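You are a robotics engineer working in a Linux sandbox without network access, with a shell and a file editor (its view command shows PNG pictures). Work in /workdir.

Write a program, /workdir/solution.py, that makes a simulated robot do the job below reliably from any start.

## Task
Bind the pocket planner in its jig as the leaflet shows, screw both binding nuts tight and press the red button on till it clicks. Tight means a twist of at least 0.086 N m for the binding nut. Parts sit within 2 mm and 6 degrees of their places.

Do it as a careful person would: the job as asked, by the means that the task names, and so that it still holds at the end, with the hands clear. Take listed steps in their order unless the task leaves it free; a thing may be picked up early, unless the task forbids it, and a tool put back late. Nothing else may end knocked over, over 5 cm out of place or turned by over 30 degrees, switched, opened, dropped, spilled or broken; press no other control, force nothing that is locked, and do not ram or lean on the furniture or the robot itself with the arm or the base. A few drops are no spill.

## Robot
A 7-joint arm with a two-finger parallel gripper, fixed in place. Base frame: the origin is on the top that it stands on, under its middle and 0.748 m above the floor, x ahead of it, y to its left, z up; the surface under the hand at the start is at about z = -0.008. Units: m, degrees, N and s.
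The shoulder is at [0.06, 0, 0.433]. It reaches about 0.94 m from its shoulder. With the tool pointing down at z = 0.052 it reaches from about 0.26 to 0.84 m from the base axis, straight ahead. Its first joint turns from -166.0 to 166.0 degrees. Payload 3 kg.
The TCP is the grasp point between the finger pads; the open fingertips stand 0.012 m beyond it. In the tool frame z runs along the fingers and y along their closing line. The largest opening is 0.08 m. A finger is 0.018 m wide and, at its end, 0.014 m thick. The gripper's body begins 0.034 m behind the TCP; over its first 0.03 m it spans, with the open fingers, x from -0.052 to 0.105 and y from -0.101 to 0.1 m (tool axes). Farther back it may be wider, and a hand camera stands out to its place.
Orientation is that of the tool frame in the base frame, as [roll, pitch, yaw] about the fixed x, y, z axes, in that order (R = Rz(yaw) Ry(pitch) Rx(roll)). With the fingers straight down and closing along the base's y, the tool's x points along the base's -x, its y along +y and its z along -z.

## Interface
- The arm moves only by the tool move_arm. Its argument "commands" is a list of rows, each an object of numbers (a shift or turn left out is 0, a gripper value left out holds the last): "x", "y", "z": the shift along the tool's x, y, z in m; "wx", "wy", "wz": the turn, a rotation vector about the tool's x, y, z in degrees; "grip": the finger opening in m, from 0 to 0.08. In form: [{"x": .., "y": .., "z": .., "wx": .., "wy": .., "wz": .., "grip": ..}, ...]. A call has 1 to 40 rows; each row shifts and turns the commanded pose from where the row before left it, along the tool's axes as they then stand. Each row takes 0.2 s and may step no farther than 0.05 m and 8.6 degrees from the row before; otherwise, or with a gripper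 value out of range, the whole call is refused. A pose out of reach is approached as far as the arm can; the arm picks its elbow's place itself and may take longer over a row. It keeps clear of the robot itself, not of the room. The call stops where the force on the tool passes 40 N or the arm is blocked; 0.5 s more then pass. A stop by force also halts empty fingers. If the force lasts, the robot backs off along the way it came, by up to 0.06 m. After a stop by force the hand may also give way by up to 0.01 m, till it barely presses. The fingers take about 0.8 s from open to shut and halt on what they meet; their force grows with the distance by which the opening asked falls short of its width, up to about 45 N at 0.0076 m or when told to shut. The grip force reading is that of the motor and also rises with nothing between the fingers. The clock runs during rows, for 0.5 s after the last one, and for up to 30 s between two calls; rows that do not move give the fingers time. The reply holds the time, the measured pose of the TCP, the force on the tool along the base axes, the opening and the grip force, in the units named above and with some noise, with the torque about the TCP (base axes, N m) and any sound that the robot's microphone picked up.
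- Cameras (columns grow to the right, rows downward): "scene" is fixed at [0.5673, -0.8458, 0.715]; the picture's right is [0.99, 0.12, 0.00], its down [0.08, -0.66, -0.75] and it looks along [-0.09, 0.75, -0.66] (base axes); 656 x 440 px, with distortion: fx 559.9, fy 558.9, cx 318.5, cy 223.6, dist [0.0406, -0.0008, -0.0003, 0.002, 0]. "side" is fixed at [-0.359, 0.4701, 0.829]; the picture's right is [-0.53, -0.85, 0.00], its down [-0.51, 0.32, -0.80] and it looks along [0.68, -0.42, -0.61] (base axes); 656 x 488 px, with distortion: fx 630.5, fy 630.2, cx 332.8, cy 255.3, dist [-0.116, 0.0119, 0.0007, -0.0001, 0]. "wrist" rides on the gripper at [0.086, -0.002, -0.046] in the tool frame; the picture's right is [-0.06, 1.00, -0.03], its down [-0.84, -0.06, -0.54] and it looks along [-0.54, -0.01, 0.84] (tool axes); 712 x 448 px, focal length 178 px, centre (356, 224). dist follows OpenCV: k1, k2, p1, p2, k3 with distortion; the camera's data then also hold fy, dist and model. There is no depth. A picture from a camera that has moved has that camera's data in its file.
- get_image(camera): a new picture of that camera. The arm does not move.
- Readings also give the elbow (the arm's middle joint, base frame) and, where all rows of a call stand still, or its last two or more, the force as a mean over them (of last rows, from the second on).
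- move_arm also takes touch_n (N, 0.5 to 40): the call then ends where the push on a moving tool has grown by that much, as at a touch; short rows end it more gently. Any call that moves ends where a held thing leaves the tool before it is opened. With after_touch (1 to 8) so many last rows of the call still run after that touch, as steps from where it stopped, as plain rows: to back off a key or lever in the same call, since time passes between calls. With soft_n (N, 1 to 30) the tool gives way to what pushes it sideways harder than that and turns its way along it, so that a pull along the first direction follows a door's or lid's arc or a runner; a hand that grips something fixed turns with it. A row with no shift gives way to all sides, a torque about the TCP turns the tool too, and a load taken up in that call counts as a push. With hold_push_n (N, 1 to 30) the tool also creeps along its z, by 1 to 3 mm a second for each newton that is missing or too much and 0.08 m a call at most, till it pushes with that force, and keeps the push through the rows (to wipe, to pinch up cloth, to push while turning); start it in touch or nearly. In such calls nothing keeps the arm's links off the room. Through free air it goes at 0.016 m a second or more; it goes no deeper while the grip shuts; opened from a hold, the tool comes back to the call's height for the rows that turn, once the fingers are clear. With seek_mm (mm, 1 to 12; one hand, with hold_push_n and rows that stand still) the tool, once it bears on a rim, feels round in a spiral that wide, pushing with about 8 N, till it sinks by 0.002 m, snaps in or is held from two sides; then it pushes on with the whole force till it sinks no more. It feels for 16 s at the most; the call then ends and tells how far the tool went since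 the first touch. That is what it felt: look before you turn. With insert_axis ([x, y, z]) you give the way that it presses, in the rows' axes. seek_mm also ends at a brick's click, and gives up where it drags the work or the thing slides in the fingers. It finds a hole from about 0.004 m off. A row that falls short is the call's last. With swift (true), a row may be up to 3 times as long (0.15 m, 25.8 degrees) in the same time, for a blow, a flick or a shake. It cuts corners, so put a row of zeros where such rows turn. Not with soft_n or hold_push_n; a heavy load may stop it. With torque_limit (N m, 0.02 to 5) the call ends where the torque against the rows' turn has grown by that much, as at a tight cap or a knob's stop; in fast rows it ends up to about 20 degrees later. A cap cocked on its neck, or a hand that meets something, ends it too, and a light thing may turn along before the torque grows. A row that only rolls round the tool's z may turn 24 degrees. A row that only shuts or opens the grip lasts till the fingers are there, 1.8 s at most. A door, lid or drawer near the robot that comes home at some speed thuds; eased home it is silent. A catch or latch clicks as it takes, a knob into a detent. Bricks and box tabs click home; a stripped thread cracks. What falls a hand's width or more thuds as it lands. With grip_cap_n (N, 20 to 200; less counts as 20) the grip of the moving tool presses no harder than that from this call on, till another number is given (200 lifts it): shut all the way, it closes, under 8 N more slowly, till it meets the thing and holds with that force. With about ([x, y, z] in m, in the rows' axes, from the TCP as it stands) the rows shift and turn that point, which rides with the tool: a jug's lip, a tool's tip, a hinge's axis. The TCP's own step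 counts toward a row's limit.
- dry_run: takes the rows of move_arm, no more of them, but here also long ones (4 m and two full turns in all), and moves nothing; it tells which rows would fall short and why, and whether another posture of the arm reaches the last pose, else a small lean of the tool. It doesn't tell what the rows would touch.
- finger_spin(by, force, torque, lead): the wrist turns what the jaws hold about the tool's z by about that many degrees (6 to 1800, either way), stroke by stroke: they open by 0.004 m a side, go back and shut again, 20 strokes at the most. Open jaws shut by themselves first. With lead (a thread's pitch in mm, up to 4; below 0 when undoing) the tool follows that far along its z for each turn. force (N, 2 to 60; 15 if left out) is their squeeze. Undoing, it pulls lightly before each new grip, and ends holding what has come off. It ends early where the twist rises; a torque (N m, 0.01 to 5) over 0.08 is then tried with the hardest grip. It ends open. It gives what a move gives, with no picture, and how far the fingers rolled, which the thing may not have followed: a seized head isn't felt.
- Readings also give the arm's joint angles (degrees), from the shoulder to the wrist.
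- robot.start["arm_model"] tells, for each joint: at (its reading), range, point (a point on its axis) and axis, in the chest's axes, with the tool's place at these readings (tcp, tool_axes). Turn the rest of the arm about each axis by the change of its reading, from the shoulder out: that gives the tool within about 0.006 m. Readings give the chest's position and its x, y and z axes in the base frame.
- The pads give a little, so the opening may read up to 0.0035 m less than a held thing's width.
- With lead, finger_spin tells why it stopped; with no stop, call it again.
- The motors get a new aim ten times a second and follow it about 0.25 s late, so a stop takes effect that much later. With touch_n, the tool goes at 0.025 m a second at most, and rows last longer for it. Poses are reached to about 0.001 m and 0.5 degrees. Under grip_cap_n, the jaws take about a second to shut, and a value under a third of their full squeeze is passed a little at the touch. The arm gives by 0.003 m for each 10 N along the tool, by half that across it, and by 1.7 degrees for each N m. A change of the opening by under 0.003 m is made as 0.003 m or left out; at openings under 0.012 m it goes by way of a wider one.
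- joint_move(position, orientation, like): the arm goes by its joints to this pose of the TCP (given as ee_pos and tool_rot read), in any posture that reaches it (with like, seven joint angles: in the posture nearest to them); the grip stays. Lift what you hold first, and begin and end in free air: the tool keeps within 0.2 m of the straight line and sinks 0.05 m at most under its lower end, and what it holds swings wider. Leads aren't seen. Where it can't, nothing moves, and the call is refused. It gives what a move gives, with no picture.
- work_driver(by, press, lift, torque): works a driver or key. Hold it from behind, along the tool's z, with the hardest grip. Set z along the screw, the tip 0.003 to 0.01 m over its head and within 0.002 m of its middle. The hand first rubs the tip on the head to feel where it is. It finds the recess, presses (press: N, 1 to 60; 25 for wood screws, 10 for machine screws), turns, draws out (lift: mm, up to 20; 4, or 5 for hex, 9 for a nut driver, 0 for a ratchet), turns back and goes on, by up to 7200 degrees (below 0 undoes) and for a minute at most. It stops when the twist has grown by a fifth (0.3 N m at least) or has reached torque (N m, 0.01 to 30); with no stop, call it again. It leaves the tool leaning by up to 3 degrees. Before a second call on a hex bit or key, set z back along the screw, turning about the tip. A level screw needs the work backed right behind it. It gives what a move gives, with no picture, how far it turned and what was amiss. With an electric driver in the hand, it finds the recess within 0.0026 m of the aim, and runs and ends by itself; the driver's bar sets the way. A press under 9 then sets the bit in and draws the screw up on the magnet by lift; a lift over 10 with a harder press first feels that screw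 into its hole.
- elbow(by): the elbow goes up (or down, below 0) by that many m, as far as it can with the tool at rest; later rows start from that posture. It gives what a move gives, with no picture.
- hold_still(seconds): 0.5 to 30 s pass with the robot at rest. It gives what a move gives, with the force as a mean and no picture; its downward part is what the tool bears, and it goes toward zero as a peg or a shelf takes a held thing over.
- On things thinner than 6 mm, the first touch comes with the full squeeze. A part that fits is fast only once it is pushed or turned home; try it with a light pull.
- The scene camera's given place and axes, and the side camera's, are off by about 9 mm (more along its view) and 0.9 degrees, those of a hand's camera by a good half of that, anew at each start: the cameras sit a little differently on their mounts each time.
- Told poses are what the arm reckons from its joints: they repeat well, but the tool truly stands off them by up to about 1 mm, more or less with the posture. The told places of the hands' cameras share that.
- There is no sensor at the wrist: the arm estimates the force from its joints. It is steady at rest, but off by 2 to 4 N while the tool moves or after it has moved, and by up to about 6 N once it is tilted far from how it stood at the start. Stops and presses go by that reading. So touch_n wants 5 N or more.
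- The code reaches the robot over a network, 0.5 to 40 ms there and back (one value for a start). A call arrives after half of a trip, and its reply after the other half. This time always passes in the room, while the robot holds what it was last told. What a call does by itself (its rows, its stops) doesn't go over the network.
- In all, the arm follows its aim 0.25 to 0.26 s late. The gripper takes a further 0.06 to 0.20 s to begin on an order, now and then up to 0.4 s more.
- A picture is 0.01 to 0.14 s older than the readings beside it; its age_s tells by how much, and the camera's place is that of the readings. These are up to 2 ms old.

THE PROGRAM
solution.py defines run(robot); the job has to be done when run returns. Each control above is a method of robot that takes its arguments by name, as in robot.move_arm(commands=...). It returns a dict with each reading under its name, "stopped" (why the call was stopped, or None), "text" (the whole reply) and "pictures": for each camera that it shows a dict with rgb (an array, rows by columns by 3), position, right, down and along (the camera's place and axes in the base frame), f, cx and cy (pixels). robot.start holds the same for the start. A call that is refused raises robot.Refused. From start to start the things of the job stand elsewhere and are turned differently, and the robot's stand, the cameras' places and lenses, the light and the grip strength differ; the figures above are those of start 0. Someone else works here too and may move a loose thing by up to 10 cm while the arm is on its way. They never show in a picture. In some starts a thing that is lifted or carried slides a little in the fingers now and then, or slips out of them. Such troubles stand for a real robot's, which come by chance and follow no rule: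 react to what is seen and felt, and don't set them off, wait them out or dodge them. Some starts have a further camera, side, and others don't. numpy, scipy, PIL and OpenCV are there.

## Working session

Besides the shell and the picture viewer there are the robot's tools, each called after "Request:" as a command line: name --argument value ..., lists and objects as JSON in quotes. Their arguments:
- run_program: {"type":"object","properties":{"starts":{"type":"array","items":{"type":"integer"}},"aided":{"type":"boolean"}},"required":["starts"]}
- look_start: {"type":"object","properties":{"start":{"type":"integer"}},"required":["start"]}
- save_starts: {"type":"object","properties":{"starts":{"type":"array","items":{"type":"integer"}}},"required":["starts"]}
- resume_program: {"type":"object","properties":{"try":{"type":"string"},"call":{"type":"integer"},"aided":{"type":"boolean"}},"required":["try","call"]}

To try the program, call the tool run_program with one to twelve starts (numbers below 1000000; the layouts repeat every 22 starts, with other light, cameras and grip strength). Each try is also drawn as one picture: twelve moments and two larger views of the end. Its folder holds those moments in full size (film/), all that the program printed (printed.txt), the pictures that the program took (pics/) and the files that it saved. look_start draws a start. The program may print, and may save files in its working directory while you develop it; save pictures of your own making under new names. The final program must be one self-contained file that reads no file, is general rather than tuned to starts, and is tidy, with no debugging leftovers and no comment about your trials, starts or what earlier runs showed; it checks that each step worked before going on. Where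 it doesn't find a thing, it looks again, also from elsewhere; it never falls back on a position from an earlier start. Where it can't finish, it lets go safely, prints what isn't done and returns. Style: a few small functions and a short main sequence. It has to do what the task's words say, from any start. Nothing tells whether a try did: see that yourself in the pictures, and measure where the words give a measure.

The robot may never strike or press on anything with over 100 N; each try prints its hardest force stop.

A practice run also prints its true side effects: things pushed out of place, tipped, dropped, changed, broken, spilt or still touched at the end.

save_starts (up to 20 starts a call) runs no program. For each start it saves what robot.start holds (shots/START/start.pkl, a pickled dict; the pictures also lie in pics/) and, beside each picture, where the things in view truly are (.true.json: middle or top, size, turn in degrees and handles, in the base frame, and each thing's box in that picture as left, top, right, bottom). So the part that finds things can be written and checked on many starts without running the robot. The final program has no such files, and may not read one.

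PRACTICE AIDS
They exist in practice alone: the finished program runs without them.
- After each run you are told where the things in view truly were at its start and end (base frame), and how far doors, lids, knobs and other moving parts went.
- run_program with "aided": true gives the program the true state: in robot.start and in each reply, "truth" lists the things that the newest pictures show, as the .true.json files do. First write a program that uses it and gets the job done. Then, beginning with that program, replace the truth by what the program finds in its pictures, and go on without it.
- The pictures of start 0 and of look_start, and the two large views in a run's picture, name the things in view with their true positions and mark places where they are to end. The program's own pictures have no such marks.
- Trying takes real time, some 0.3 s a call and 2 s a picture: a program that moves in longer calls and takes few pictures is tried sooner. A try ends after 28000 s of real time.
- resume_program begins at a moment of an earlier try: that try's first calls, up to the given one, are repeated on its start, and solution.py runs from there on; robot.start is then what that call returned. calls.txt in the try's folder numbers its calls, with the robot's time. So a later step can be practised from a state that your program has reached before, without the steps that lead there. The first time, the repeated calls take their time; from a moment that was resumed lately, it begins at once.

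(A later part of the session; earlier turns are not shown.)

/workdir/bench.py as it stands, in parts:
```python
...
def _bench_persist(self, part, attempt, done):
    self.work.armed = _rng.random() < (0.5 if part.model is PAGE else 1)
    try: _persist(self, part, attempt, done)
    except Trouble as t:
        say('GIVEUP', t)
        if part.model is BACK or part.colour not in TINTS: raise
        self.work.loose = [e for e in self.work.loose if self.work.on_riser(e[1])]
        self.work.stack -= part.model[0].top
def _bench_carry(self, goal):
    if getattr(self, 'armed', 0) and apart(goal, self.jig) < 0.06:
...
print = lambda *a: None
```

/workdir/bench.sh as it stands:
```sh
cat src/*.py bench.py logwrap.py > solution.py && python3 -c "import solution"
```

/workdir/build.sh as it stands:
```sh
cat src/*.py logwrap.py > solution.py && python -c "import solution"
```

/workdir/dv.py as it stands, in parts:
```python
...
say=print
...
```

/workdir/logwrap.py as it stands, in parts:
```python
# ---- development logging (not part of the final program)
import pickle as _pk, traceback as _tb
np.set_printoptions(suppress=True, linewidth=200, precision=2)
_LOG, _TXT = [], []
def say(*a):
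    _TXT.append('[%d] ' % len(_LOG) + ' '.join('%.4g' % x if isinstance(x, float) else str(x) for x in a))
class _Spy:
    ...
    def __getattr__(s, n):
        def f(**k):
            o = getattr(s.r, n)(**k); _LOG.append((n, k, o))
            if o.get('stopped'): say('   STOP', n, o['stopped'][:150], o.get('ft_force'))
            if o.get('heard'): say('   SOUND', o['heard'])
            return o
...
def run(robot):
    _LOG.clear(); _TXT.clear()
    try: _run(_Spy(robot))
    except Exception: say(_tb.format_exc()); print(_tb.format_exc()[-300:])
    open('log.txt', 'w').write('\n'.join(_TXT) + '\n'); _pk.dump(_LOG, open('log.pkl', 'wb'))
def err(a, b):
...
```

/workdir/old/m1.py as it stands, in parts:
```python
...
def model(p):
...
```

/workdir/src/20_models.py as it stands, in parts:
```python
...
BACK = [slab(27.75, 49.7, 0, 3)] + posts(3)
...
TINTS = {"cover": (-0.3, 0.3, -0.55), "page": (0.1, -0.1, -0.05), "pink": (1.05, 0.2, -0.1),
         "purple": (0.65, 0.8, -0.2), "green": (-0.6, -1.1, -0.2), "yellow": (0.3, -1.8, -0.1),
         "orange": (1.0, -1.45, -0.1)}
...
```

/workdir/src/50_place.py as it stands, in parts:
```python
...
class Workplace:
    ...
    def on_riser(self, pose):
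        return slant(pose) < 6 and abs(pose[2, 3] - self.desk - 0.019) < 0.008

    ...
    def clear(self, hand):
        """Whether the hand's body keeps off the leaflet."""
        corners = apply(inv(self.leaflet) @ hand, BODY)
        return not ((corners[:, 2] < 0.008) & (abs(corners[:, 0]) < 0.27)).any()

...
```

```bash
cd /workdir && cat src/60_sheets* 
```

```text
# ---------------------------------------------------------------- stacking the sheets

Grasp = namedtuple("Grasp", "side offset lean roll")
MARGIN, BITE, SWIVEL_OPENING, DRAG_LAG = 0.008, 0.0035, 0.07, 2


def grasps(stances, rolls):
    """Ways to pinch a sheet across its width, the plainest first. A stance is an offset and a lean toward one end."""
    found = {Grasp(side, end * offset, -end * lean * side // 90, sign * roll)
             for side, (offset, lean), roll, end, sign in product((-90, 90), stances, rolls, (1, -1), (1, -1))}
    return sorted(found, key=lambda g: (g.side / 180 + abs(np.array(g[1:])) @ [0.09, 0.14, 0.5], g))


NEAT_STANCES = [(0, 0), (12, 0), (23, 0), (23, 10), (23, 20)]
NEAT_GRASPS = grasps(NEAT_STANCES, (0, 4, 8))
ROUGH_GRASPS = grasps(NEAT_STANCES + [(42, 0), (42, 10), (42, 20), (42, 35)], (0, 4, 8, 13))
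DITHER = np.array([(0, 0), (0, 0), (1, 0), (-0.5, 0.9), (-0.5, -0.9), (0, 0), (-1, 0), (0.5, 0.9), (0.5, -0.9),
                   (1.5, 0.9), (-1.5, 0.9), (0, -1.7), (0, 1.7), (1.5, -0.9), (-1.5, -0.9)]) * 0.0007


class Handler:
    """What the handling of all parts has in common."""

    def __init__(self, work):
        self.work, self.arm, self.origin, self.blocked = work, work.arm, None, []

    def pinch(self, part, hand, width):
        """Go down to the pose by feel and shut the fingers on a part of this width; false if they are blocked."""
        self.arm.move(hand @ shift(z=-0.012), step=0.01)
        self.arm.feel(hand)
        if self.arm.pose[2, 3] - hand[2, 3] > 0.0028:
            say('    blocked', (self.arm.pose[2, 3] - hand[2, 3]) * 1e3)
            self.blocked.append(hand)
            self.arm.try_move(hand @ shift(z=-0.03))
            return False
        self.origin = self.arm.aim
        if abs(self.arm.grip(0) / self.work.mm / width - 1) > 0.2:
            self.blocked.append(hand)
            self.arm.grip(width * self.work.mm)
            raise Trouble(f"the fingers missed the {part.name}")
        self.blocked.clear()
        return True

    def look_down(self, part, held):
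        """Measure the held part and the jig, going higher if the jig isn't where it was."""
        for rise in 0.05, 0.12, None:
            view = self.arm.look()
            held = self.see_held(view, part, held)
            if self.work.see_jig(view):
                return held
            if rise:
                self.work.carry(hand_at(place(self.arm.aim) + [0, 0, rise], heading(self.arm.aim), 150 * rise))
        raise Trouble("the jig is not to be seen")

    def put_down(self, hand):
        if apart(self.arm.aim, hand) > 0.003:
            self.work.carry(raised(hand, 0.012))
        self.arm.feel(hand)
        self.release()

    def release(self):
        self.arm.grip(self.arm.reply["opening"] + MARGIN)
        self.arm.try_move(raised(self.arm.aim, 0.045), step=0.02)

    def let_go(self):
        """Lay what is still held back where it came from, or else on what is below it."""
        for back in True, False:
            with suppress(Trouble):
                if self.arm.holds():
                    self.put_down(self.origin if back and self.origin is not None else raised(self.arm.aim, -0.2))
        self.arm.grip(max(self.arm.reply["opening"], 0.025))

    def persist(self, part, attempt, done):
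        """Repeat an attempt until it is found done; a lost part is sought first where the hand last had it."""
        for _ in range(6):
            try:
                say('==', part.name)
                self.origin = None
                attempt()
            except Trouble as trouble:
                say('TROUBLE', trouble)
                print(f"{part.name}: {trouble}")
                self.let_go()
            last = level_at(self.arm.pose, self.work.desk + 0.03)
            if done():
                return
            if self.origin is not None:
                self.work.loose.insert(0, (part.colour, last))
        raise Trouble(f"the {part.name} is not in its place")


class Stacker(Handler):
    """Fetches the sheets and lays them in the jig."""

    def __init__(self, work):
        super().__init__(work)
        self.dragged, self.tops, self.opening = [], {0: np.inf}, 56 * work.mm + MARGIN

    def recognise(self, view, sheet, expected):
        """The pose of a sheet of this kind near where it is expected, be it level or leaning on something."""
        work, fits = self.work, []
        others = [pose for colour, pose in work.loose if pose is not expected and colour != "cover" and work.on_riser(pose)]
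        planes = [levelled(expected)] + [level_at(expected, work.desk + z) for z in np.arange(5) * 0.015]
        planes += [level_at(expected, work.desk + 0.04) @ turn(z=heading(work.jig) + yaw) @ turn(y=42) @ shift(z=z)
                   for z, yaw in product((0, 0.02, -0.02, 0.04, -0.04), range(0, 360, 45))]
        for number, plane in enumerate(planes):
            guesses = search(view, PAGE, plane, 0.12, 5 if number < 6 else 1) + [expected] * (number == 0)
            for guess, tilt in product(both_ways(guesses), ((0, 0), (16, 0), (-16, 0), (0, 16), (0, -16))):
                found = fit([view], sheet.model, guess @ turn(*tilt), tilt=15, reach=8)
                if (found.body > 0.7 and found.detail > 0.45 and all(apart(found.pose, o) > 0.01 for o in others)
                        and sheet.colour in work.colours_of(sheet_tint(view, found.pose)[0])):
                    fits.append((quality(found) - 4 * apart(found.pose, expected), found.pose))
            if any(score > 1.55 - 0.04 * min(number, 6) for score, _ in fits):
                break
        say('    recognise', number, sorted({(int(s * 20) * 5, int(apart(p, expected) * 200) * 5, int(slant(p) / 5) * 5) for s, p in fits})[::-1][:3])
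        return max(fits, key=lambda entry: entry[0])[1] if fits else None

    def find(self, sheet):
        """Look for a sheet where its kind was last seen, and over the whole desk if it isn't there."""
        work = self.work
        self.arm.grip(0.08)
        for swing in 0, 10, None:
            for expected in [pose for colour, pose in work.loose if colour == sheet.colour]:
                for yaw in None, azimuth(expected) + 60:
                    view = work.view_of(expected, yaw)
                    pose = self.recognise(view, sheet, expected)
                    if pose is not None:
                        taken = min(work.loose, key=lambda entry: (entry[0] != sheet.colour, apart(entry[1], pose)))
                        work.loose = [entry for entry in work.loose if entry is not taken]
                        work.see_ground([view.without([(sheet.model, pose)])])
                        return pose
            if swing is not None:
                seen = work.sheets_in(work.overview(swing))
                work.loose = [(colour, found.pose) for found, tint in seen for colour in work.colours_of(tint)]
        raise Trouble(f"the {sheet.name} is not to be seen")

    def hand_for(self, sheet, pose, grasp):
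        """The tool's pose for a grasp, with the shallower finger reaching BITE below the sheet's face."""
        mm = self.work.mm
        hand = (pose @ shift(0, grasp.offset * mm, sheet.model[0].top * mm) @ turn(z=grasp.side) @ DOWN
                @ turn(y=grasp.lean) @ turn(x=grasp.roll) @ shift(z=-FINGERTIP))
        return raised(hand, abs(pose[:3, 2] @ hand[:3, :2]) @ [0.006, -28 * mm] - BITE)

    def bites(self, sheet, pose, grasp, hand):
        """Whether what the sheet lies on lets the fingers down far enough."""
        corners = np.vstack([prism_corners(prism) for prism in sheet.model]) * self.work.mm
        lifted = self.work.ground.gaps(pose, corners[:4]).min() > 0.004
        floor = apply(pose, corners)[:, 2].min() - 0.007 * lifted
        bite = BITE + apply(hand, fingers(self.opening))[..., 2].min() - floor
        return bite > (0.0022 if grasp.roll else 0.0012) and apply(inv(hand) @ pose, corners)[:, 2].min() > -0.036

    def plan(self, sheet, pose, rims=(0.002, -0.001)):
        """A grasp, roomy if possible, that takes the sheet to the jig or else to a free riser; gives the riser too."""
        work = self.work
        neat = [grasp for grasp in NEAT_GRASPS if abs(grasp.roll) < 5 or work.stack < 10]
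        for (choices, risers), rim in product(((neat, [None]), (ROUGH_GRASPS, both_ways(work.free_risers()))), rims):
            for grasp in choices:
                hand = self.hand_for(sheet, pose, grasp)
                if (all(apart(hand, other) > 0.03 for other in self.blocked) and work.has_room(hand, self.opening, rim)
                        and self.bites(sheet, pose, grasp, hand) and work.can_reach(hand)):
                    for riser in risers:
                        goal = (work.stack_pose(work.stack) if riser is None else riser) @ inv(pose) @ hand
                        if work.has_room(goal, self.opening) and work.can_carry(hand, goal):
                            say('  plan', grasp, rim * 1e3, 'r', distance(pose), 'tilt', np.degrees(pose[2, :2]), 'z', (pose[2, 3] - self.work.desk) / self.work.mm, '' if riser is None else 'ROUGH')
                            return grasp, riser
        return None

    def pick(self, sheet, pose, grasp):
        """Pinch the sheet after a last look at it; gives its pose in the tool's frame, or None if blocked."""
        hand = self.hand_for(sheet, pose, grasp)
        self.work.visit(hand @ shift(*place(inv(hand) @ backed(hand, 0.045)) * [1, 0, 1]))
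        self.arm.grip(self.opening)
        found = fit([self.arm.look()], sheet.model, pose, rise=0.002, tilt=2)
        say('    hover', err(found.pose, pose), found.body, found.detail)
        if found.body < 0.6:
            self.blocked.append(hand)
        elif self.pinch(sheet, self.hand_for(sheet, found.pose, grasp), 58):
            return inv(self.arm.pose) @ found.pose
        return None

    def strokes(self, sheet, pose, drag):
        """The first and last poses of the tool with which its fingertips have room for a drag."""
        work, opening = self.work, SWIVEL_OPENING * bool(drag.spin)
        spot = apply(pose, np.r_[drag.press, sheet.model[0].top] * work.mm)
        pull = shift(*levelled(pose)[:2, :2] @ (drag.pull + DRAG_LAG * unit(drag.pull)) * work.mm)
        stances = product((0, -10, 15, -20, 30), (0, 180) if drag.spin else range(-90, 270, 30))
        hands = [hand_at(spot, heading(pose) + yaw, lean) @ shift(0.009 * np.sign(lean), 0, -FINGERTIP) for lean, yaw in stances]
        for hand in sorted(hands, key=strain) if sheet.model is not BACK or drag.press[0] > 0 or not drag.press[1] else ():
            if work.has_room(hand, opening) and work.has_room(raised(pull @ spun(hand, drag.spin), 0.012), opening):
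                yield hand, pull @ spun(hand, drag.spin)

    def way_out(self, sheet, pose):
        """The first drag toward a place where the sheet can be pinched; not one that has been to no avail."""
        work = self.work
        vain = [drag for drag, start in self.dragged if apart(start, pose) < 0.008 and abs(heading(inv(start) @ pose)) < 8]

        def possible(drag):
            return (all(norm(unit(np.r_[drag.pull, drag.spin]) - unit(np.r_[other.pull, other.spin])) > 0.1 for other in vain)
                    and any(self.strokes(sheet, pose, drag)))

        for rim in 0.004, 0.001:
            for goal, drag in chain(work.ground.swivels(pose, possible), work.ground.drags(pose, possible)):
                if apart(goal, pose) >= 0.01 * (len(vain) - 1) and self.plan(sheet, goal, [rim]):
                    say('  drag', tuple(drag), 'to', err(goal, levelled(pose)), 'tilt', np.degrees(pose[2, :2]), 'z', (pose[2, 3] - self.work.desk) / self.work.mm)
                    self.dragged.append((drag, pose))
                    return drag
        raise Trouble(f"the {sheet.name} is hemmed in")

    def drag(self, sheet, pose):
        """Move a sheet that can't be pinched along with the fingertips."""
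        work, arm = self.work, self.arm
        self.blocked.clear()
        drag = self.way_out(sheet, pose)
        for hand, end in self.strokes(sheet, pose, drag):
            if arm.reaches(*work.approach(raised(hand, -0.006)), raised(end, -0.006)):
                say('    stroke', 180 - slant(hand), heading(hand) - heading(pose))
                work.visit(backed(hand, 0.04))
                arm.grip(SWIVEL_OPENING * bool(drag.spin))
                arm.move(raised(hand, 0.008 + slant(pose) / 2500), step=0.01)
                arm.feel(raised(hand, -0.04), 5 + slant(pose) / 8)
                arm.try_move(end @ inv(hand) @ arm.aim, step=0.0015, twist=2, rest=2, hold_push_n=5)
                arm.aim = arm.pose
                arm.try_move(raised(arm.aim, 0.015), backed(arm.aim, 0.05))
                return

    def see_held(self, view, sheet, held):
        """Measure anew how the sheet sits in the fingers, and blot it out of the view."""
        hand = self.arm.pose
        found = fit([view], sheet.model, hand @ held, tilt=5)
        for slide, dip in product((0, 0.008, -0.008), (0, 12, -12, 24, -24)) if found.body < 0.8 else ():
            other = fit([view], sheet.model, hand @ shift(slide) @ turn(y=dip) @ held, tilt=15, reach=12)
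            if other.body > max(found.body + 0.1, 0.75) and abs(other.pose[:3, 0] @ hand[:3, 1]) > 0.96:
                found = other
        say('    held', err(inv(hand) @ found.pose, held), found.body, found.detail)
        if found.body < 0.4:
            raise Trouble(f"the {sheet.name} is not seen in the fingers")
        for prism in slab(28, 59, 0, sheet.model[0].top), *sheet.model:
            view.paint(view.hidden, apply(found.pose, prism_corners(prism) * self.work.mm), 5)
        return inv(hand) @ found.pose

    def fetch(self, sheet):
        """Get the sheet into a neat grasp; if it lies awkwardly, by way of a free riser or after dragging it."""
        work = self.work
        for _ in range(8):
            pose = self.find(sheet)
            work.loose.insert(0, (sheet.colour, pose))
            grasp, riser = self.plan(sheet, pose) or (None, None)
            if grasp is None:
                self.drag(sheet, pose)
            elif (held := self.pick(sheet, pose, grasp)) is not None:
                work.loose.pop(0)
                if riser is None:
                    return held
                self.arm.move(raised(self.arm.aim, 0.012), backed(self.arm.aim, 0.035))
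                self.put_down(riser @ inv(self.see_held(self.arm.look(), sheet, held)))
                work.loose.insert(0, (sheet.colour, riser))
        raise Trouble(f"the {sheet.name} can't be taken")

    def line_up(self, sheet, held, height, dither):
        """Hold the sheet level and exactly over its place; gives how it sits in the fingers."""
        for _ in range(4):
            self.arm.settle(shift(*dither) @ self.work.stack_pose(height) @ inv(held))
            held = self.look_down(sheet, held)
            miss = inv(shift(*dither) @ self.work.stack_pose(height)) @ self.arm.pose @ held
            say('    lined', err(miss, np.eye(4)))
            if norm(place(miss)[:2]) < 0.0005 and norm(rotvec(miss)) < 1:
                break
        return held

    def lower(self, held):
        """Lower the sheet to the stack, easing it past the guides and the posts' shoulders; false if it is blocked."""
        work, arm = self.work, self.arm
        tips = apply(arm.pose, fingers(arm.reply["opening"])[:, ::4].reshape(-1, 3))[:, 2].min()
        bottom = min((arm.pose @ held)[2, 3], tips if work.stack else tips + 0.007)
        goal = raised(arm.aim, work.stack_pose(work.stack + 0.3)[2, 3] - bottom)
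        for _ in range(5):
            arm.feel(goal)
            left, height = arm.pose[2, 3] - goal[2, 3], work.height_of(arm.pose @ held)
            say('    lower left', left * 1e3, 'height', height)
            if left < (0.0023 if work.stack else 0.0008) and height < POST_SHOULDER - 1.1:
                return True
            if height > POST_TOP - 4:
                return False
            arm.stir(raised(goal, max(left - 0.001, 0)))
        return left < 0.0023

    def lay(self, sheet, held):
        """Carry the sheet to the jig and lower it between the guides or onto the posts."""
        entry = POST_TOP if self.work.stack else GUIDE_TOP
        self.work.carry(self.work.stack_pose(60) @ inv(held))
        held = self.look_down(sheet, held)
        self.work.carry(self.work.stack_pose(60) @ inv(held))
        for dither in DITHER:
            held = self.line_up(sheet, held, entry + 4, dither)
            above = self.arm.aim
            if self.lower(held):
                held = self.see_held(self.arm.look(), sheet, held)
                miss = inv(self.work.stack_pose(self.work.stack)) @ self.arm.pose @ held
                say('    down', err(miss, np.eye(4)))
                if slant(miss) < (3 if self.work.stack else 1.7):
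                    return self.release()
            self.arm.move(raised(self.arm.aim, above[2, 3] - self.arm.aim[2, 3]), step=0.005)
        raise Trouble(f"the {sheet.name} does not go into its place")

    def check(self, sheet):
        """Whether the sheet lies flat in its place; notes where the posts stand in the jig."""
        work, top = self.work, self.work.stack + sheet.model[0].top
        view = work.view_of(work.jig, heading(work.jig) - 90)
        work.see_jig(view)
        found = fit([view], sheet.model, work.stack_pose(work.stack), tilt=5, reach=4)
        miss = inv(work.stack_pose(work.stack)) @ found.pose
        standing = fit([view], posts(top), work.stack_pose(0), rise=0, reach=2)
        say('    check', err(miss, np.eye(4)), found.body, found.detail, np.sort([norm(t - sheet_tint(view, found.pose)[0]) for t in work.tints.values()])[:2], 'posts', err(standing.pose, work.jig)[[0, 1, 5]], standing.body, standing.detail)
        tint = self.tops[top] = sheet_tint(view, found.pose)[0]
        say('    change', norm(tint - self.tops[work.stack]))
        if found.body < 0.78 or norm(place(miss)[:2]) > 0.004 or abs(heading(miss)) > 3:
            return False
        if sheet.colour not in work.colours_of(tint) or norm(tint - self.tops[work.stack]) < 0.25:
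            return False
        if top < 24 and standing.detail > 0.45 and apart(standing.pose, work.jig) < 0.0013:
            change, trust = inv(work.stack_pose(0)) @ standing.pose, 0.4 if work.stack else 1
            work.seat = work.seat @ shift(*trust * place(change)) @ turn(z=trust * heading(change))
        if miss[2, 3] < 0.002 and slant(miss) < 2:
            return True
        spot = work.stack_pose(top) @ shift(-0.012)
        felt = work.touch(place(spot), heading(self.arm.aim), 1) - spot[2, 3]
        say('    tamp', felt * 1e3)
        return felt < 0.0015

    def add(self, sheet):
        self.persist(sheet, lambda: self.lay(sheet, self.fetch(sheet)), lambda: self.check(sheet))
        self.work.stack += sheet.model[0].top
```

```bash
cd /workdir && cat src/70_fittings* src/90_main*; cat sim.py tmp/s1.py
```

```text
# ---------------------------------------------------------------- the nuts and the button

SEARCH_SPOTS = [(0, -0.16), (-0.15, -0.12), (0.15, -0.12), (-0.15, 0), (0.15, 0), (0, 0), (0, -0.28), (-0.3, -0.1), (0.3, -0.1)]
TIPPING_SPOT, PINCH_HEIGHT = (10, -30), 0.002


class Fitter(Handler):
    """Fetches the nuts and the button and fixes them on the stack."""

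    def __init__(self, work):
        super().__init__(work)
        self.opening = 17 * work.mm + MARGIN

    def seek(self, spot):
        """Look at a spot from two sides and note the loose fittings round it; gives the views."""
        work = self.work
        across = shift(*place(within(spot, 0.22, 0.8))) @ turn(z=azimuth(spot))
        height = work.desk + (0.15 if apart(spot, work.jig) < 0.1 else 0.1) - spot[2, 3]
        views = [work.view_of(across @ shift(y=y), height=height) for y in (-0.04, 0.04)]
        seen = see_fittings(views, [level_at(spot, work.desk + z * work.mm) for z in (7, 15, 25, 68)], 0.14)
        work.loose = [(colour, pose) for colour, pose in seen if (inv(work.leaflet) @ pose)[2, 3] > 0.008
                      and pose[2, 3] > work.desk - 0.008
                      and all(apart(pose, work.stack_pose(0, other)) > 0.008 for other in work.fitted)
                      ] + [entry for entry in work.loose if apart(entry[1], spot) > 0.1]
        return views

    def find(self, part):
        """The pose of a loose fitting as seen from close by."""
        work = self.work
        self.arm.grip(0.08)
        spots = [pose for colour, pose in work.loose if colour == part.colour]
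        for spot in spots + [work.jig @ shift(x, y) for x, y in SEARCH_SPOTS]:
            for _ in range(3):
                views = self.seek(spot)
                near = [pose for colour, pose in work.loose if colour == part.colour]
                if not near:
                    break
                pose = min(near, key=lambda other: apart(other, spot) > 0.02)
                if apart(pose, spot) < 0.02:
                    say('  found', place(pose) * 1e3, slant(pose), (pose[2, 3] - work.desk) * 1e3)
                    work.loose = [entry for entry in work.loose if entry[1] is not pose]
                    work.see_ground(views)
                    return pose
                spot = pose
        raise Trouble(f"the {part.name} is not to be seen")

    def grasps(self, pose):
        """Poses of the tool that pinch a fitting's rim with the fingertips just over what it lies on."""
        lying = abs(pose[2, 2]) < 0.5
        floor = middle(pose)[2] - 0.0083 if lying else min(pose[2, 3], apply(pose, (0, 0, 0.01))[2])
        yaw = bearing(pose[:3, 2]) if lying else heading(self.work.trays[2][1]) + 90
        leans = (-20, -10, 0, 12, 25) if slant(pose) > 45 else (0, 10, -7, 20)
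        for lean, offset, skew, flip in product(leans, (0, 0.004, -0.004), [0] if lying else sorted(range(-75, 91, 15), key=abs), (0, 180)):
            hand = hand_at([*middle(pose)[:2], floor + 0.008], yaw + skew + flip, lean) @ shift(offset, 0, -0.006)
            yield hand @ shift(z=apply(hand, fingers(0))[..., 2].min() - floor - PINCH_HEIGHT)

    def goals(self, held, spot):
        """Poses of the tool that hold the fitting upright over a spot, or else that tip it over on the cover."""
        work, yaws = self.work, heading(self.work.jig) - 90 + np.array([0, 30, -30, 60, -60, 90, -90, 135, -135])
        tip = (bearing((-held[2, 2], held[0, 2])) + 135) % 360 - 135
        if abs(tip) < 35:
            hands = [hand_at((0, 0, 0), yaw, tip) for yaw in yaws]
            return [shift(*place(work.stack_pose(POST_TOP + 4, spot)) - place(hand @ held)) @ hand for hand in hands]
        leans = [tip + rest + short for rest, short in product((0, -90, 90), (0, -10, -18))]
        hands = [hand_at((0, 0, 0), yaw, lean) for lean, yaw in product(leans, yaws) if -35 < lean < 75]
        target, corners = place(work.stack_pose(work.stack, TIPPING_SPOT)), fingers(0).reshape(-1, 3)
        corners = np.vstack([corners, apply(held, prism_corners(rod((0, 0), 7, 0, 10)) * work.mm)])
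        return [shift(*target - [*middle(hand @ held)[:2], apply(hand, corners)[:, 2].min()]) @ hand for hand in hands]

    def plan(self, pose, spot):
        """The roomiest grasp with which the arm can take the fitting on, and the goals that go with it."""
        work = self.work
        for rim, hand in product((0.003, 0.001, -0.001, -0.003), self.grasps(pose)):
            tried = any(apart(hand, other) < 0.003 and norm(rotvec(inv(hand) @ other)) % 155 < 25 for other in self.blocked)
            if not tried and work.has_room(raised(hand, -PINCH_HEIGHT), self.opening, rim):
                goals = [goal for goal in self.goals(inv(hand) @ pose, spot) if work.has_room(goal, self.opening)]
                if goals and work.can_reach(hand) and any(work.can_carry(hand, goal) for goal in goals):
                    say('  plan', rim * 1e3, heading(hand) - heading(work.trays[2][1]), 180 - slant(hand), middle(inv(hand) @ pose)[0] * 1e3)
                    return hand, goals
        self.blocked.clear()
        raise Trouble("there is no room for the fingers")

    def pick(self, part, pose, hand):
        """Feel for what the fitting lies on and pinch it just above that; gives its pose in the tool's frame, or None."""
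        arm = self.arm
        self.work.visit(backed(hand, 0.07))
        arm.grip(self.opening)
        arm.settle(raised(hand, 0.035))
        touched = not arm.feel(raised(hand, -PINCH_HEIGHT - 0.003))
        higher = (arm.pose[2, 3] + PINCH_HEIGHT - hand[2, 3]) * touched
        say('    floor', touched, higher * 1e3)
        if higher > 0.0035:
            self.blocked.append(hand)
            arm.try_move(raised(hand, 0.05), step=0.01)
            return None
        hand, pose = raised(hand, higher), raised(pose, higher)
        if not self.pinch(part, hand, 16.5):
            return None
        held = inv(arm.pose) @ pose
        return shift(y=-middle(held)[1]) @ held

    def see_held(self, view, part, held):
        """Measure whether the fitting has slid in the fingers; gives how it sits now."""
        found = fit([view], part.model, self.arm.pose @ held, rise=0.0003)
        slide = (inv(self.arm.pose) @ found.pose - held)[0, 3]
        say('    held', place(held) * 1e3, place(inv(self.arm.pose) @ found.pose) * 1e3, found.whole, distinctness([view], part.model, found.pose))
        return shift(slide) @ held if found.whole > 0.5 and abs(slide) > 0.0015 else held

    def fetch(self, part, spot):
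        """Bring the fitting upright over a spot of the stack; one that lies otherwise is tipped over first."""
        work = self.work
        for _ in range(10):
            pose = self.find(part)
            work.loose.insert(0, (part.colour, pose))
            hand, goals = self.plan(pose, spot)
            held = self.pick(part, pose, hand)
            if held is None:
                continue
            work.loose.pop(0)
            self.arm.move(raised(self.arm.aim, 0.04), step=0.02)
            goal = next((goal for goal in goals if self.arm.reaches(*work.route(self.arm.aim, goal))), None)
            if goal is None:
                self.blocked.append(hand)
                raise Trouble(f"the {part.name} can't be carried like this")
            say('  goal', heading(goal) - heading(work.jig), 180 - slant(goal))
            work.carry(raised(goal, 0.015))
            before, held = work.jig, self.look_down(part, held)
            goal = work.jig @ inv(before) @ goal
            if slant(pose) < 45:
                return goal, held
            self.put_down(raised(goal, -0.002))
            work.loose.insert(0, (part.colour, goal @ held))
        raise Trouble(f"the {part.name} can't be taken")

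    def mount(self, part, spot, top):
        """Set the fitting loosely on the post or stud that has its top at this height."""
        work, arm = self.work, self.arm
        goal, held = self.fetch(part, spot)
        for dither in 3 * DITHER[1:5]:
            goal = shift(*dither) @ shift(*place(work.stack_pose(top + 3, spot)) - place(goal @ held)) @ goal
            arm.settle(goal)
            for stirs in range(3):
                if stirs:
                    arm.stir(raised(goal, arm.pose[2, 3] - goal[2, 3] - 0.001))
                arm.feel(raised(goal, -0.012))
                sunk = top - work.height_of(arm.pose @ held)
                say('    mount', sunk, arm.reply["ft_force"], err(arm.pose, goal))
                if sunk > 1.2:
                    return self.release()
            arm.move(raised(goal, 0.008), step=0.005)
            held = self.look_down(part, held)
        raise Trouble(f"the {part.name} does not go on")

    def sits(self, part, spot):
        """Whether the fitting is seen on its post or stud."""
        work = self.work
        self.arm.grip(0.08)
        view = work.view_of(work.jig, heading(work.jig) - 90)
        work.see_jig(view)
        found = fit([view], part.model, work.stack_pose(work.stack + 3, spot), rise=0.003)
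        say('    sits', err(found.pose, work.stack_pose(work.stack, spot))[:3], found.whole, distinctness([view], part.model, found.pose))
        return distinctness([view], part.model, found.pose) > 0.7 and apart(found.pose, work.stack_pose(0, spot)) < 0.003

    def proud(self, part, spot):
        """By how many millimetres the fitting is felt to stand off the cover."""
        top = self.work.stack_pose(self.work.stack + part.model[-1].top, spot)
        gap = (self.work.touch(place(top), heading(self.work.jig) - 90) - top[2, 3]) / self.work.mm
        say('    proud', gap)
        return gap

    def tighten(self, post):
        """Spin a nut down its post; true if it stopped at the torque, down on the cover."""
        work, arm = self.work, self.arm
        gap = self.proud(NUT, post)
        hand = hand_at(place(work.stack_pose(work.stack + gap + 2.5, post)) + [0, 0, FINGERTIP], heading(work.jig) - 90)
        arm.grip(self.opening)
        arm.settle(hand)
        tight = any(arm.spin(1800, 0.12) for _ in range(6)) and arm.spin(90, 0.14)
        arm.move(raised(arm.aim, 0.05), step=0.02)
        return tight and self.proud(NUT, post) < 1.5

    def press(self, spot):
        """Press on the button with the shut fingertips, harder and harder; true if it clicked."""
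        work, arm = self.work, self.arm
        hand = hand_at(place(work.stack_pose(work.stack + 9, spot)) + [0, 0, FINGERTIP], heading(work.jig) - 90)
        arm.grip(0)
        arm.move(raised(hand, 0.05), raised(hand, 0.012))
        arm.feel(raised(hand, -0.002))
        for _ in range(16):
            if arm.clicks or arm.reply["ft_force"][2] > 33:
                break
            arm.try_move(raised(arm.aim, -0.001), rest=2)
            say('    press', arm.reply["ft_force"], work.height_of(arm.pose))
        arm.move(raised(hand, 0.06), step=0.02)
        return arm.clicks > 0

    def fix(self, part, spot, top, fasten):
        """Set a fitting on its spot and fasten it."""
        self.arm.clicks = 0
        for _ in range(3):
            if not self.sits(part, spot):
                self.persist(part, lambda: self.mount(part, spot, top), lambda: self.sits(part, spot))
            if fasten(spot):
                return self.work.fitted.append(spot)
        raise Trouble(f"the {part.name} is not fast")


# ---------------------------------------------------------------- the job

def steps(work, order):
    """The names and actions of the job's steps, for this order of the dividers."""
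    stacker, fitter = Stacker(work), Fitter(work)
    sheets = [Part("back cover", "cover", BACK)]
    for colour in order:
        sheets += [Part("page block", "page", PAGE), Part(f"{colour} divider", colour, DIVIDER)]
    for sheet in sheets + [Part("front cover", "cover", FRONT)]:
        yield sheet.name, partial(stacker.add, sheet)
    for post in POSTS:
        yield NUT.name, partial(fitter.fix, NUT, post, POST_TOP, fitter.tighten)
    yield BUTTON.name, partial(fitter.fix, BUTTON, STUD, STUD_TOP, fitter.press)


def run(robot):
    arm = Arm(robot)
    work, to_do = Workplace(arm), [("the whole job", None)]
    try:
        to_do = list(steps(work, work.survey()))
        while to_do:
            to_do[0][1]()
            to_do.pop(0)
            say('STATE' if len(to_do) == 3 else 'st', repr([a.tolist() for a in (work.jig, work.leaflet, work.seat, work.arm.calibration.mount)] + [float(work.mm), work.stack]))
        print("The planner is bound.")
    except (Trouble, robot.Refused) as trouble:
        print(f"Stopped, because {trouble}. Not done:", ", ".join(name for name, _ in to_do))
    with suppress(Trouble, robot.Refused):
        arm.grip(max(arm.reply["opening"], 0.03))
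        arm.move(raised(arm.aim, 0.04), aloft(raised(arm.aim, 0.04)))
"""offline planning on the surveyed layouts (reach by handy only)"""
from dv import *
import dv
W=pickle.load(open('/workdir/tmp/W.pkl','rb'))
def world(s):
    class A:
        calibration=Calibration();aim=hand_at((.5,0,.3),180)
        def reaches(*g): return True
    w=Workplace(A);A.calibration.mm,w.jig,w.leaflet,loose,T=W[s];w.trays=list(zip((TRAY,TRAY,SMALL_TRAY),T))
    tops=[levelled(p@shift(*np.r_[r,16]*w.mm)) for p in T[:2] for r in RISERS]
    w.loose=[(c,raised(levelled(p),tops[0][2,3]-p[2,3]) if min(apart(p,t) for t in tops)<.015 else p) for c,p in loose]
    w.can_carry=w.can_reach=lambda *a:True
    return w
def remap(w): w.ground=Ground(w.desk,w.trays+w.things(),w.mm)
def parts(w):
    P=[Part("back cover","cover",BACK)]
    for c in DIVIDERS: P+=[Part("page block","page",PAGE),Part(c,c,DIVIDER)]
    for sh in P+[Part("front cover","cover",FRONT)]:
        E=[e for e in w.loose if e[0]==sh.colour]
        e=min(E,key=lambda e:apart(e[1],w.trays[0][1]@shift(.09,-.12))) if sh.model is BACK else E[0]
        w.loose=[o for o in w.loose if o is not e];remap(w)
        yield sh,e[1]
        w.stack+=sh.model[0].top
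def rest(w,pose,pull=(0,0),carve=True):
    lows=w.ground.lows(pose if carve else raised(levelled(pose),.2));i,j=np.array(pull)//CELL+CELLS;t=lows[:,i,j].argmin();a,b=np.degrees(np.arctan(TILTS[t]))
    return levelled(pose)@shift(*np.r_[pull,lows[t,i,j]]*w.mm+[0,0,.2*(not carve)])@turn(b,-a)
def solve(w,sh,pose):
    st=Stacker(w);out=[]
    for k in range(8):
        p=st.plan(sh,pose)
        if p: return out,p,pose
        try: d=st.way_out(sh,pose)
        except Trouble: return out,None,pose
        out.append(tuple(d));pose=spun(pose,d.spin) if d.spin else rest(w,pose,d.pull)
    return out,None,pose
from sim import *
from multiprocessing import Pool
cv2.setNumThreads(0);quiet()
def one(s):
    w=world(s);o='%d:'%s;t0=time.time()
    for sh,pose in parts(w):
        out,p,_=solve(w,sh,pose)
        if out or not p or p[1] is not None or p[0].roll: o+=' [%s r%.2f %s%s%s]'%(sh.name[:4],distance(pose),out or '',p and tuple(p[0]),'R' if p and p[1] is not None else '')
    return (o+' %.0fs'%(time.time()-t0)).replace(', ',',')
for r in Pool(2).imap(one,range(22)): print(r)
```

```bash
cd /workdir && cat ed.py && python3 - <<'E'
s=open('logwrap.py').read()
s=s.replace("import pickle as _pk, traceback as _tb","import pickle as _pk, traceback as _tb, time as _tm\n_T0, _CAP = [0], 50 * 60\nclass _Abort(Exception): pass")
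s=s.replace("""    _TXT.append('[%d] ' % len(_LOG) + ' '.join('%.4g' % x if isinstance(x, float) else str(x) for x in a))""",
"""    if a[0] in ('==', 'TROUBLE', 'GIVEUP', '  drag', 'END'): a += ('@%.1fm cpu %.1fm' % ((_tm.time() - _T0[0]) / 60, _tm.process_time() / 60),)
    _TXT.append('[%d] ' % len(_LOG) + ' '.join('%.4g' % x if isinstance(x, float) else str(x) for x in a))""")
s=s.replace("""        def f(**k):
""","""        def f(**k):
            if _tm.time() - _T0[0] > _CAP or _tm.process_time() > _CAP or len(_LOG) > 3000: raise _Abort('time cap')
""")
s=s.replace("_LOG.clear(); _TXT.clear()","_LOG.clear(); _TXT.clear(); _T0[0] = _tm.time()")
s=s.replace("    open('log.txt'","    say('END')\n    open('log.txt'")
open('logwrap.py','w').write(s)
s=open('bench.py').read()
s=s.replace("""        if part.model is BACK or part.colour not in TINTS: raise
        self.work.loose = [e for e in self.work.loose if self.work.on_riser(e[1])]
        self.work.stack -= part.model[0].top
""","        raise\n")
open('bench.py','w').write(s)
E
sh build.sh; python3 lint.py; cat dv.py | head -70; python3 - <<'E'
import pickle,collections
for s in (20,13,4,15):
    import subprocess
    print(s, subprocess.run(f"tail -1 runs/035_start{s}/calls.txt | cut -c1-80; cut -d' ' -f1-6 runs/035_start{s}/calls.txt | grep -o 'dry_run\\|get_image\\|move_arm\\|joint_move' | sort | uniq -c | tr '\\n' ' '; grep -c hemmed runs/035_start{s}/log.txt; grep -c recognise runs/035_start{s}/log.txt; grep -c 'recognise 45' runs/035_start{s}/log.txt",shell=True,capture_output=True,text=True,cwd='/workdir').stdout.replace('\n',' | '))
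E
```

```text
def cut(s,a,b,new):
    i=s.index(a);j=s.index(b,i) if b else len(s);return s[:i]+new+s[j:]
def rep(s,a,b):
    assert s.count(a)==1,(s.count(a),a);return s.replace(a,b)
class F:
    def __init__(s,n):
        import glob;s.p=glob.glob(f'/workdir/src/{n}*')[0];s.t=open(s.p).read()
    def cut(s,a,b,new): s.t=cut(s.t,a,b,new);open(s.p,'w').write(s.t)
    def rep(s,a,b): s.t=rep(s.t,a,b);open(s.p,'w').write(s.t)
unused truth_now
no attr Handler see_held 1094
"""offline helpers: loads src/*.py into this namespace"""
import glob,pickle,time,sys,json,os
for _f in sorted(glob.glob('/workdir/src/[0-8]*.py')): exec(compile(open(_f).read(),_f,'exec'))
say=print
np.set_printoptions(suppress=True,linewidth=200,precision=3)
def toolT(r):
    T=shift(*r['ee_pos']);T[:3,:3]=Rotation.from_euler('xyz',r['tool_rot'],degrees=True).as_matrix();return T
def hblocks(T,w):
    B=[[(x,s*(w/2+y),z) for x in(-.0095,.0095) for y,z in((0,.012),(.014,.012),(0,-.04),(.028,-.04))] for s in(1,-1)]
    B.append(list(product((-.03,.02),(-.1,.1),(-.033,-.04))))
    return [apply(T,b) for b in B]
def mkview(l,cal): return View(l[1]['pictures']['wrist'],cal,hblocks(toolT(l[0]),l[0]['opening']))
def overlay(v,items,k=2,box=None):
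    im=cv2.resize(v.rgb[...,::-1],None,fx=k,fy=k,interpolation=cv2.INTER_CUBIC);U=[]
    for model,pose in items:
        P,Dn,db,nu=model_edges(v,model,pose)
        if not len(P): continue
        _,off,_=find_edges(v,P,Dn,1.5)
        for u,o,d in zip(v.pixels(P),off,db):
            U.append(u);cv2.circle(im,tuple(np.round(((u+.5)*k-.5)*16).astype(int)),12,(0,255,0) if abs(o)<.9+d else (255,0,255),-1,cv2.LINE_AA,4)
    if box:
        c=(np.min(U,0)+np.max(U,0))/2*k if U else np.array(im.shape[1::-1])/2
        im=cv2.getRectSubPix(im,box,tuple(np.round(c)+.5))
    return im
def sheet(ims,cols,out='tmp/a.png'):
    h=max(i.shape[0] for i in ims);w=max(i.shape[1] for i in ims)
    ims=[np.pad(i,((0,h-i.shape[0]),(0,w-i.shape[1]),(0,0))) for i in ims];ims+=[ims[0]*0]*(-len(ims)%cols)
    cv2.imwrite(out,np.vstack([np.hstack(ims[i:i+cols]) for i in range(0,len(ims),cols)]))
def load(run):
    return pickle.load(open(sorted(glob.glob(f'/workdir/runs/{run}*'))[0]+'/log.pkl','rb'))
def lastpose(L,i):
    while 'ee_pos' not in L[i][2] or L[i][0]=='dry_run': i-=1
    return L[i][2]
def lview(L,i,cal):
    while L[i][0]!='get_image': i-=1
    v=mkview((lastpose(L,i),L[i][2]),cal);v.tool=toolT(lastpose(L,i));return v
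def err(a,b):
    d=inv(b)@a; return np.r_[place(d)*1e3,rotvec(d)].round(2)
def state(run):
    st=eval([l for l in open(sorted(glob.glob(f'/workdir/runs/{run}*'))[0]+'/log.txt') if 'STATE' in l][0].split('STATE ')[1])
    c=Calibration();c.mount=np.array(st[3]);c.mm=st[4];return c,np.array(st[0])
def crop(v,p,k=5,w=56):
    u=v.pixels(np.array(p));im=cv2.resize(v.rgb[...,::-1],None,fx=k,fy=k,interpolation=cv2.INTER_CUBIC)
    return cv2.getRectSubPix(im,(w*k,w*k),tuple(np.round(u*k)+.5))
def calwork(run):
    st=eval([l for l in open(f'/workdir/runs/{run}/log.txt') if '] CAL' in l][0].split('CAL ')[1])
    class A: calibration=Calibration()
    w=Workplace(A);w.jig,w.leaflet,w.seat,A.calibration.mount=map(np.array,st[:4]);A.calibration.mm=st[4];return w
def logidx(run,key): return [int(l[1:l.index(']')]) for l in open(f'/workdir/runs/{run}/log.txt') if l[0]=='[' and key in l]
def dwork(d):
    class A: calibration=Calibration()
    A.calibration.mm,A.calibration.mount=d['mm'],d['mount'];w=Workplace(A);w.jig=d['jig'];return w
def leaf(w,views):
    points = np.vstack([stereo_points(*pair) for pair in zip(views, views[1:])])
    points = points[(points[:, 2] > w.desk + 0.05) & (norm(points - place(w.jig), axis=1) < 0.5)]
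    w.leaflet=leaning_plane(points, w.desk);return w.leaflet
def surveyed(run,L=None):
    """Workplace as after take_stock (jig pose re-fitted from the calibration views), and the 9 views"""
    L=L or load(run);run=os.path.basename(sorted(glob.glob(f'/workdir/runs/{run}*'))[0])
    st=eval([l for l in open(f'runs/{run}/log.txt') if '] st ' in l][0].split('] st ')[1])
    c=Calibration();c.mount=np.array(st[3]);c.mm=st[4]
    class A: calibration=c
    w=Workplace(A);w.jig,w.leaflet=np.array(st[0]),np.array(st[1])
    i=logidx(run,'stock')[0];V=[lview(L,k,c) for k in [k for k in range(i) if L[k][0]=='get_image'][-9:]]
    w.see_jig(V[1]);w.take_stock(V[-3:]);return w,V
def quiet(): globals()['say']=lambda *a:0
def dsurvey(d):
    w=dwork(d);V=[mkview(l,w.arm.calibration) for l in d['cal']+d['over']];leaf(w,V[6:9])
    w.jig=facing(max((fit(V[:2],JIG,g,rise=0) for g in search(V[0],JIG,w.jig,.02,3)),key=quality).pose,w.leaflet)
    assert w.take_stock(V[6:]);return w,V
20 1092 1989.5 s move_arm |      94 dry_run     176 get_image      82 joint_move     708 move_arm 0 | 29 | 2 | 
13 1864 3462.4 s move_arm |     290 dry_run     228 get_image     181 joint_move    1117 move_arm 0 | 64 | 1 | 
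4 4594 7187.6 s move_arm |     773 dry_run     553 get_image     356 joint_move    2802 move_arm 3 | 151 | 0 | 
15 4032 9228.2 s move_arm |     171 dry_run     556 get_image     272 joint_move    2957 move_arm 7 | 159 | 90 | 
```

```bash
cd /workdir && cat lg.sh ev2.sh; ./lg.sh 035_start4 1054 1260 150 | head -70
```

```text
#!/bin/sh
# lg.sh RUN from to [width]
awk -v a=$2 -v b=$3 '{n=substr($1,2)+0} /^\[/ && n>=a && n<=b' runs/$1/log.txt | grep -vE 'settle|as much as|  jig |lined|check|\] st |STATE' | sed -E 's/ +/ /g; s/(side|offset|lean|roll|skew)=//g' | cut -c1-${4:-140}
#!/bin/sh
# ev2.sh RUN [from to]: only the steps in which something special happened
awk -v a=${2:-0} -v b=${3:-99999} '{n=substr($1,2)+0} /^\[/ && n>=a && n<=b' runs/$1/log.txt | grep -E '==|plan|drag|stroke|TROUBLE|blocked|DROP|GIVEUP|tamp|passed|limit' | grep -v 'TROUBLE dropped' | sed -E 's/ +/ /g; s/(side|offset|lean|roll)=//g; s/, /,/g; s/Grasp//; s/[-0-9.]+e-[0-9]+/0/g; s/(r 0\.[0-9][0-9])[0-9]*/\1/; s/r 0\./r/; s/\.[0-9]*//g; s/-0\b/0/g; s/\[ /[/g; s/ \]/]/g; s/ tilt / t/; s/ z / z/' | awk '/==/{if(s&&sp)print s;s=$0;sp=0;next}{x=$0;sub(/^\[[0-9]+\]/,"",x);s=s";"substr(x,1,70)} /drag|TROUBLE|blocked|DROP|GIVEUP|tamp|passed|ROUGH|limit/{sp=1} END{if(sp)print s}'
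[1054] tamp 1.233
[1054] == purple divider
[1059] recognise 0 [(195, 0, 0)]
[1059] tray 1 [-0.46 -6.49 -0.1 ] 0.6759 0.572
[1059] tray 2 [-1.92 -1.2 -0.34] 0.9375 0.7255
[1061] plan Grasp(-90, -23, 0, 0) 2 r 0.6257 tilt [-0.29 0.35] z 15.47 
[1066] hover [-0.35 -0.37 -0.05 -0.57 -0.33 0.09] 0.9754 0.9792
[1070] DROP [ 75.95 -88.16 69.7 ]
[1070] TROUBLE dropped
[1077] change 0.013626184
[1077] == purple divider
[1082] recognise 1 [(185, 30, 10)]
[1082] tray 1 [1.46 3.48 0.07] 0.8205 0.603
[1082] tray 2 [-0.16 0.59 -0.03] 0.9375 0.9375
[1084] plan Grasp(-90, 42, 0, -4) -1 r 0.6002 tilt [9.85 2.2 ] z 7.562 ROUGH
[1089] hover [-0.36 0.09 -0.12 -0.14 -0.41 -0.06] 1 1
[1090] TROUBLE the arm fell short
[1097] change 0.006317939
[1097] == purple divider
[1102] recognise 0 [(195, 0, 10), (180, 0, 10)]
[1102] tray 1 [-0.58 -0.36 -0.01] 0.6166 0.6166
[1102] tray 2 [-0.52 0.73 -0.46] 0.859 0.8571
[1104] plan Grasp(-90, 42, 0, -4) -1 r 0.6 tilt [9.93 2.49] z 7.761 ROUGH
[1109] hover [-0.41 0.35 -0.36 -0.39 -0.17 -0.02] 1 1
[1110] TROUBLE the arm fell short
[1117] change 0.019822234
[1117] == purple divider
[1122] recognise 0 [(195, 0, 10)]
[1122] tray 1 [-0.48 -0.29 -0.02] 0.6444 0.6606
[1122] tray 2 [-0.73 0.31 0.04] 0.8312 0.8571
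[1124] plan Grasp(-90, 42, 0, -4) -1 r 0.6002 tilt [9.92 2.29] z 7.827 ROUGH
[1129] hover [-0.57 0.24 -0.46 -0.19 -0.28 0.02] 1 1
[1130] TROUBLE the arm fell short
[1137] change 0.009989291
[1137] == purple divider
[1142] recognise 0 [(195, 0, 10)]
[1142] tray 1 [-0.88 -0.07 0.05] 0.5996 0.5874
[1142] tray 2 [-0.96 0.47 -0.09] 0.9211 0.8961
[1144] plan Grasp(-90, 42, 0, -4) -1 r 0.5999 tilt [9.79 2.4 ] z 7.666 ROUGH
[1149] hover [-0.16 0.4 0.02 -0.34 -0.33 -0. ] 1 1
[1150] TROUBLE the arm fell short
[1157] change 0.0021853326
[1157] == purple divider
[1162] recognise 0 [(195, 0, 10), (195, 0, 5)]
[1162] tray 1 [-0.76 -0.12 0.04] 0.527 0.5242
[1162] tray 2 [-0.74 0.35 0.01] 0.8846 0.8442
[1164] plan Grasp(-90, 42, 0, -4) -1 r 0.6001 tilt [9.87 2.31] z 7.621 ROUGH
[1169] hover [-0.22 0.42 -0.22 -0.23 -0.28 0.06] 1 1
[1170] TROUBLE the arm fell short
[1177] change 0.013719455
[1177] GIVEUP the purple divider is not in its place
[1177] == page block
[1182] recognise 0 [(170, 40, 10), (140, 100, 0), (135, 100, 0)]
[1182] tray 0 [-1.31 -0.4 0.06] 0.4419 0.5036
[1182] tray 2 [-0.15 1.4 -0.07] 0.9585 0.9585
[1184] plan Grasp(-90, -42, -10, 8) 2 r 0.2887 tilt [-12.54 -0.49] z 14.29 ROUGH
[1189] hover [ 0.14 0.81 -1.42 0.66 -0.25 -0.05] 0.8403 1
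[1191] blocked 10.59
[1197] recognise 0 [(185, 0, 10), (175, 60, 0), (130, 0, 5)]
[1197] tray 0 [-0.73 0.13 0.16] 0.5216 0.4789
[1199] plan Grasp(-90, -12, 0, 8) -1 r 0.2892 tilt [-13.72 0.37] z 14.03 
[1204] hover [ 0.34 1.43 -1.5 0.05 -1.12 -0.07] 0.8333 0.9107
[1206] blocked 13.57
[1212] recognise 0 [(195, 0, 10), (175, 60, 0)]
[1212] tray 0 [-0.02 0.07 0.01] 0.5032 0.4957
[1214] plan Grasp(-90, -12, 0, 8) 4 r 0.2921 tilt [-11.91 0. ] z 13.39 
[1214] drag ((0, 0), (-5, 0), 0) to [-5.16 0. -0.7 -0. 12. -0. ] tilt [-12.92 -0.31] z 14.07
[1215] stroke 10 270
[1228] recognise 0 [(195, 5, 15), (170, 60, 0)]
[1228] tray 0 [ 0.03 -0.28 0.09] 0.4901 0.4995
```

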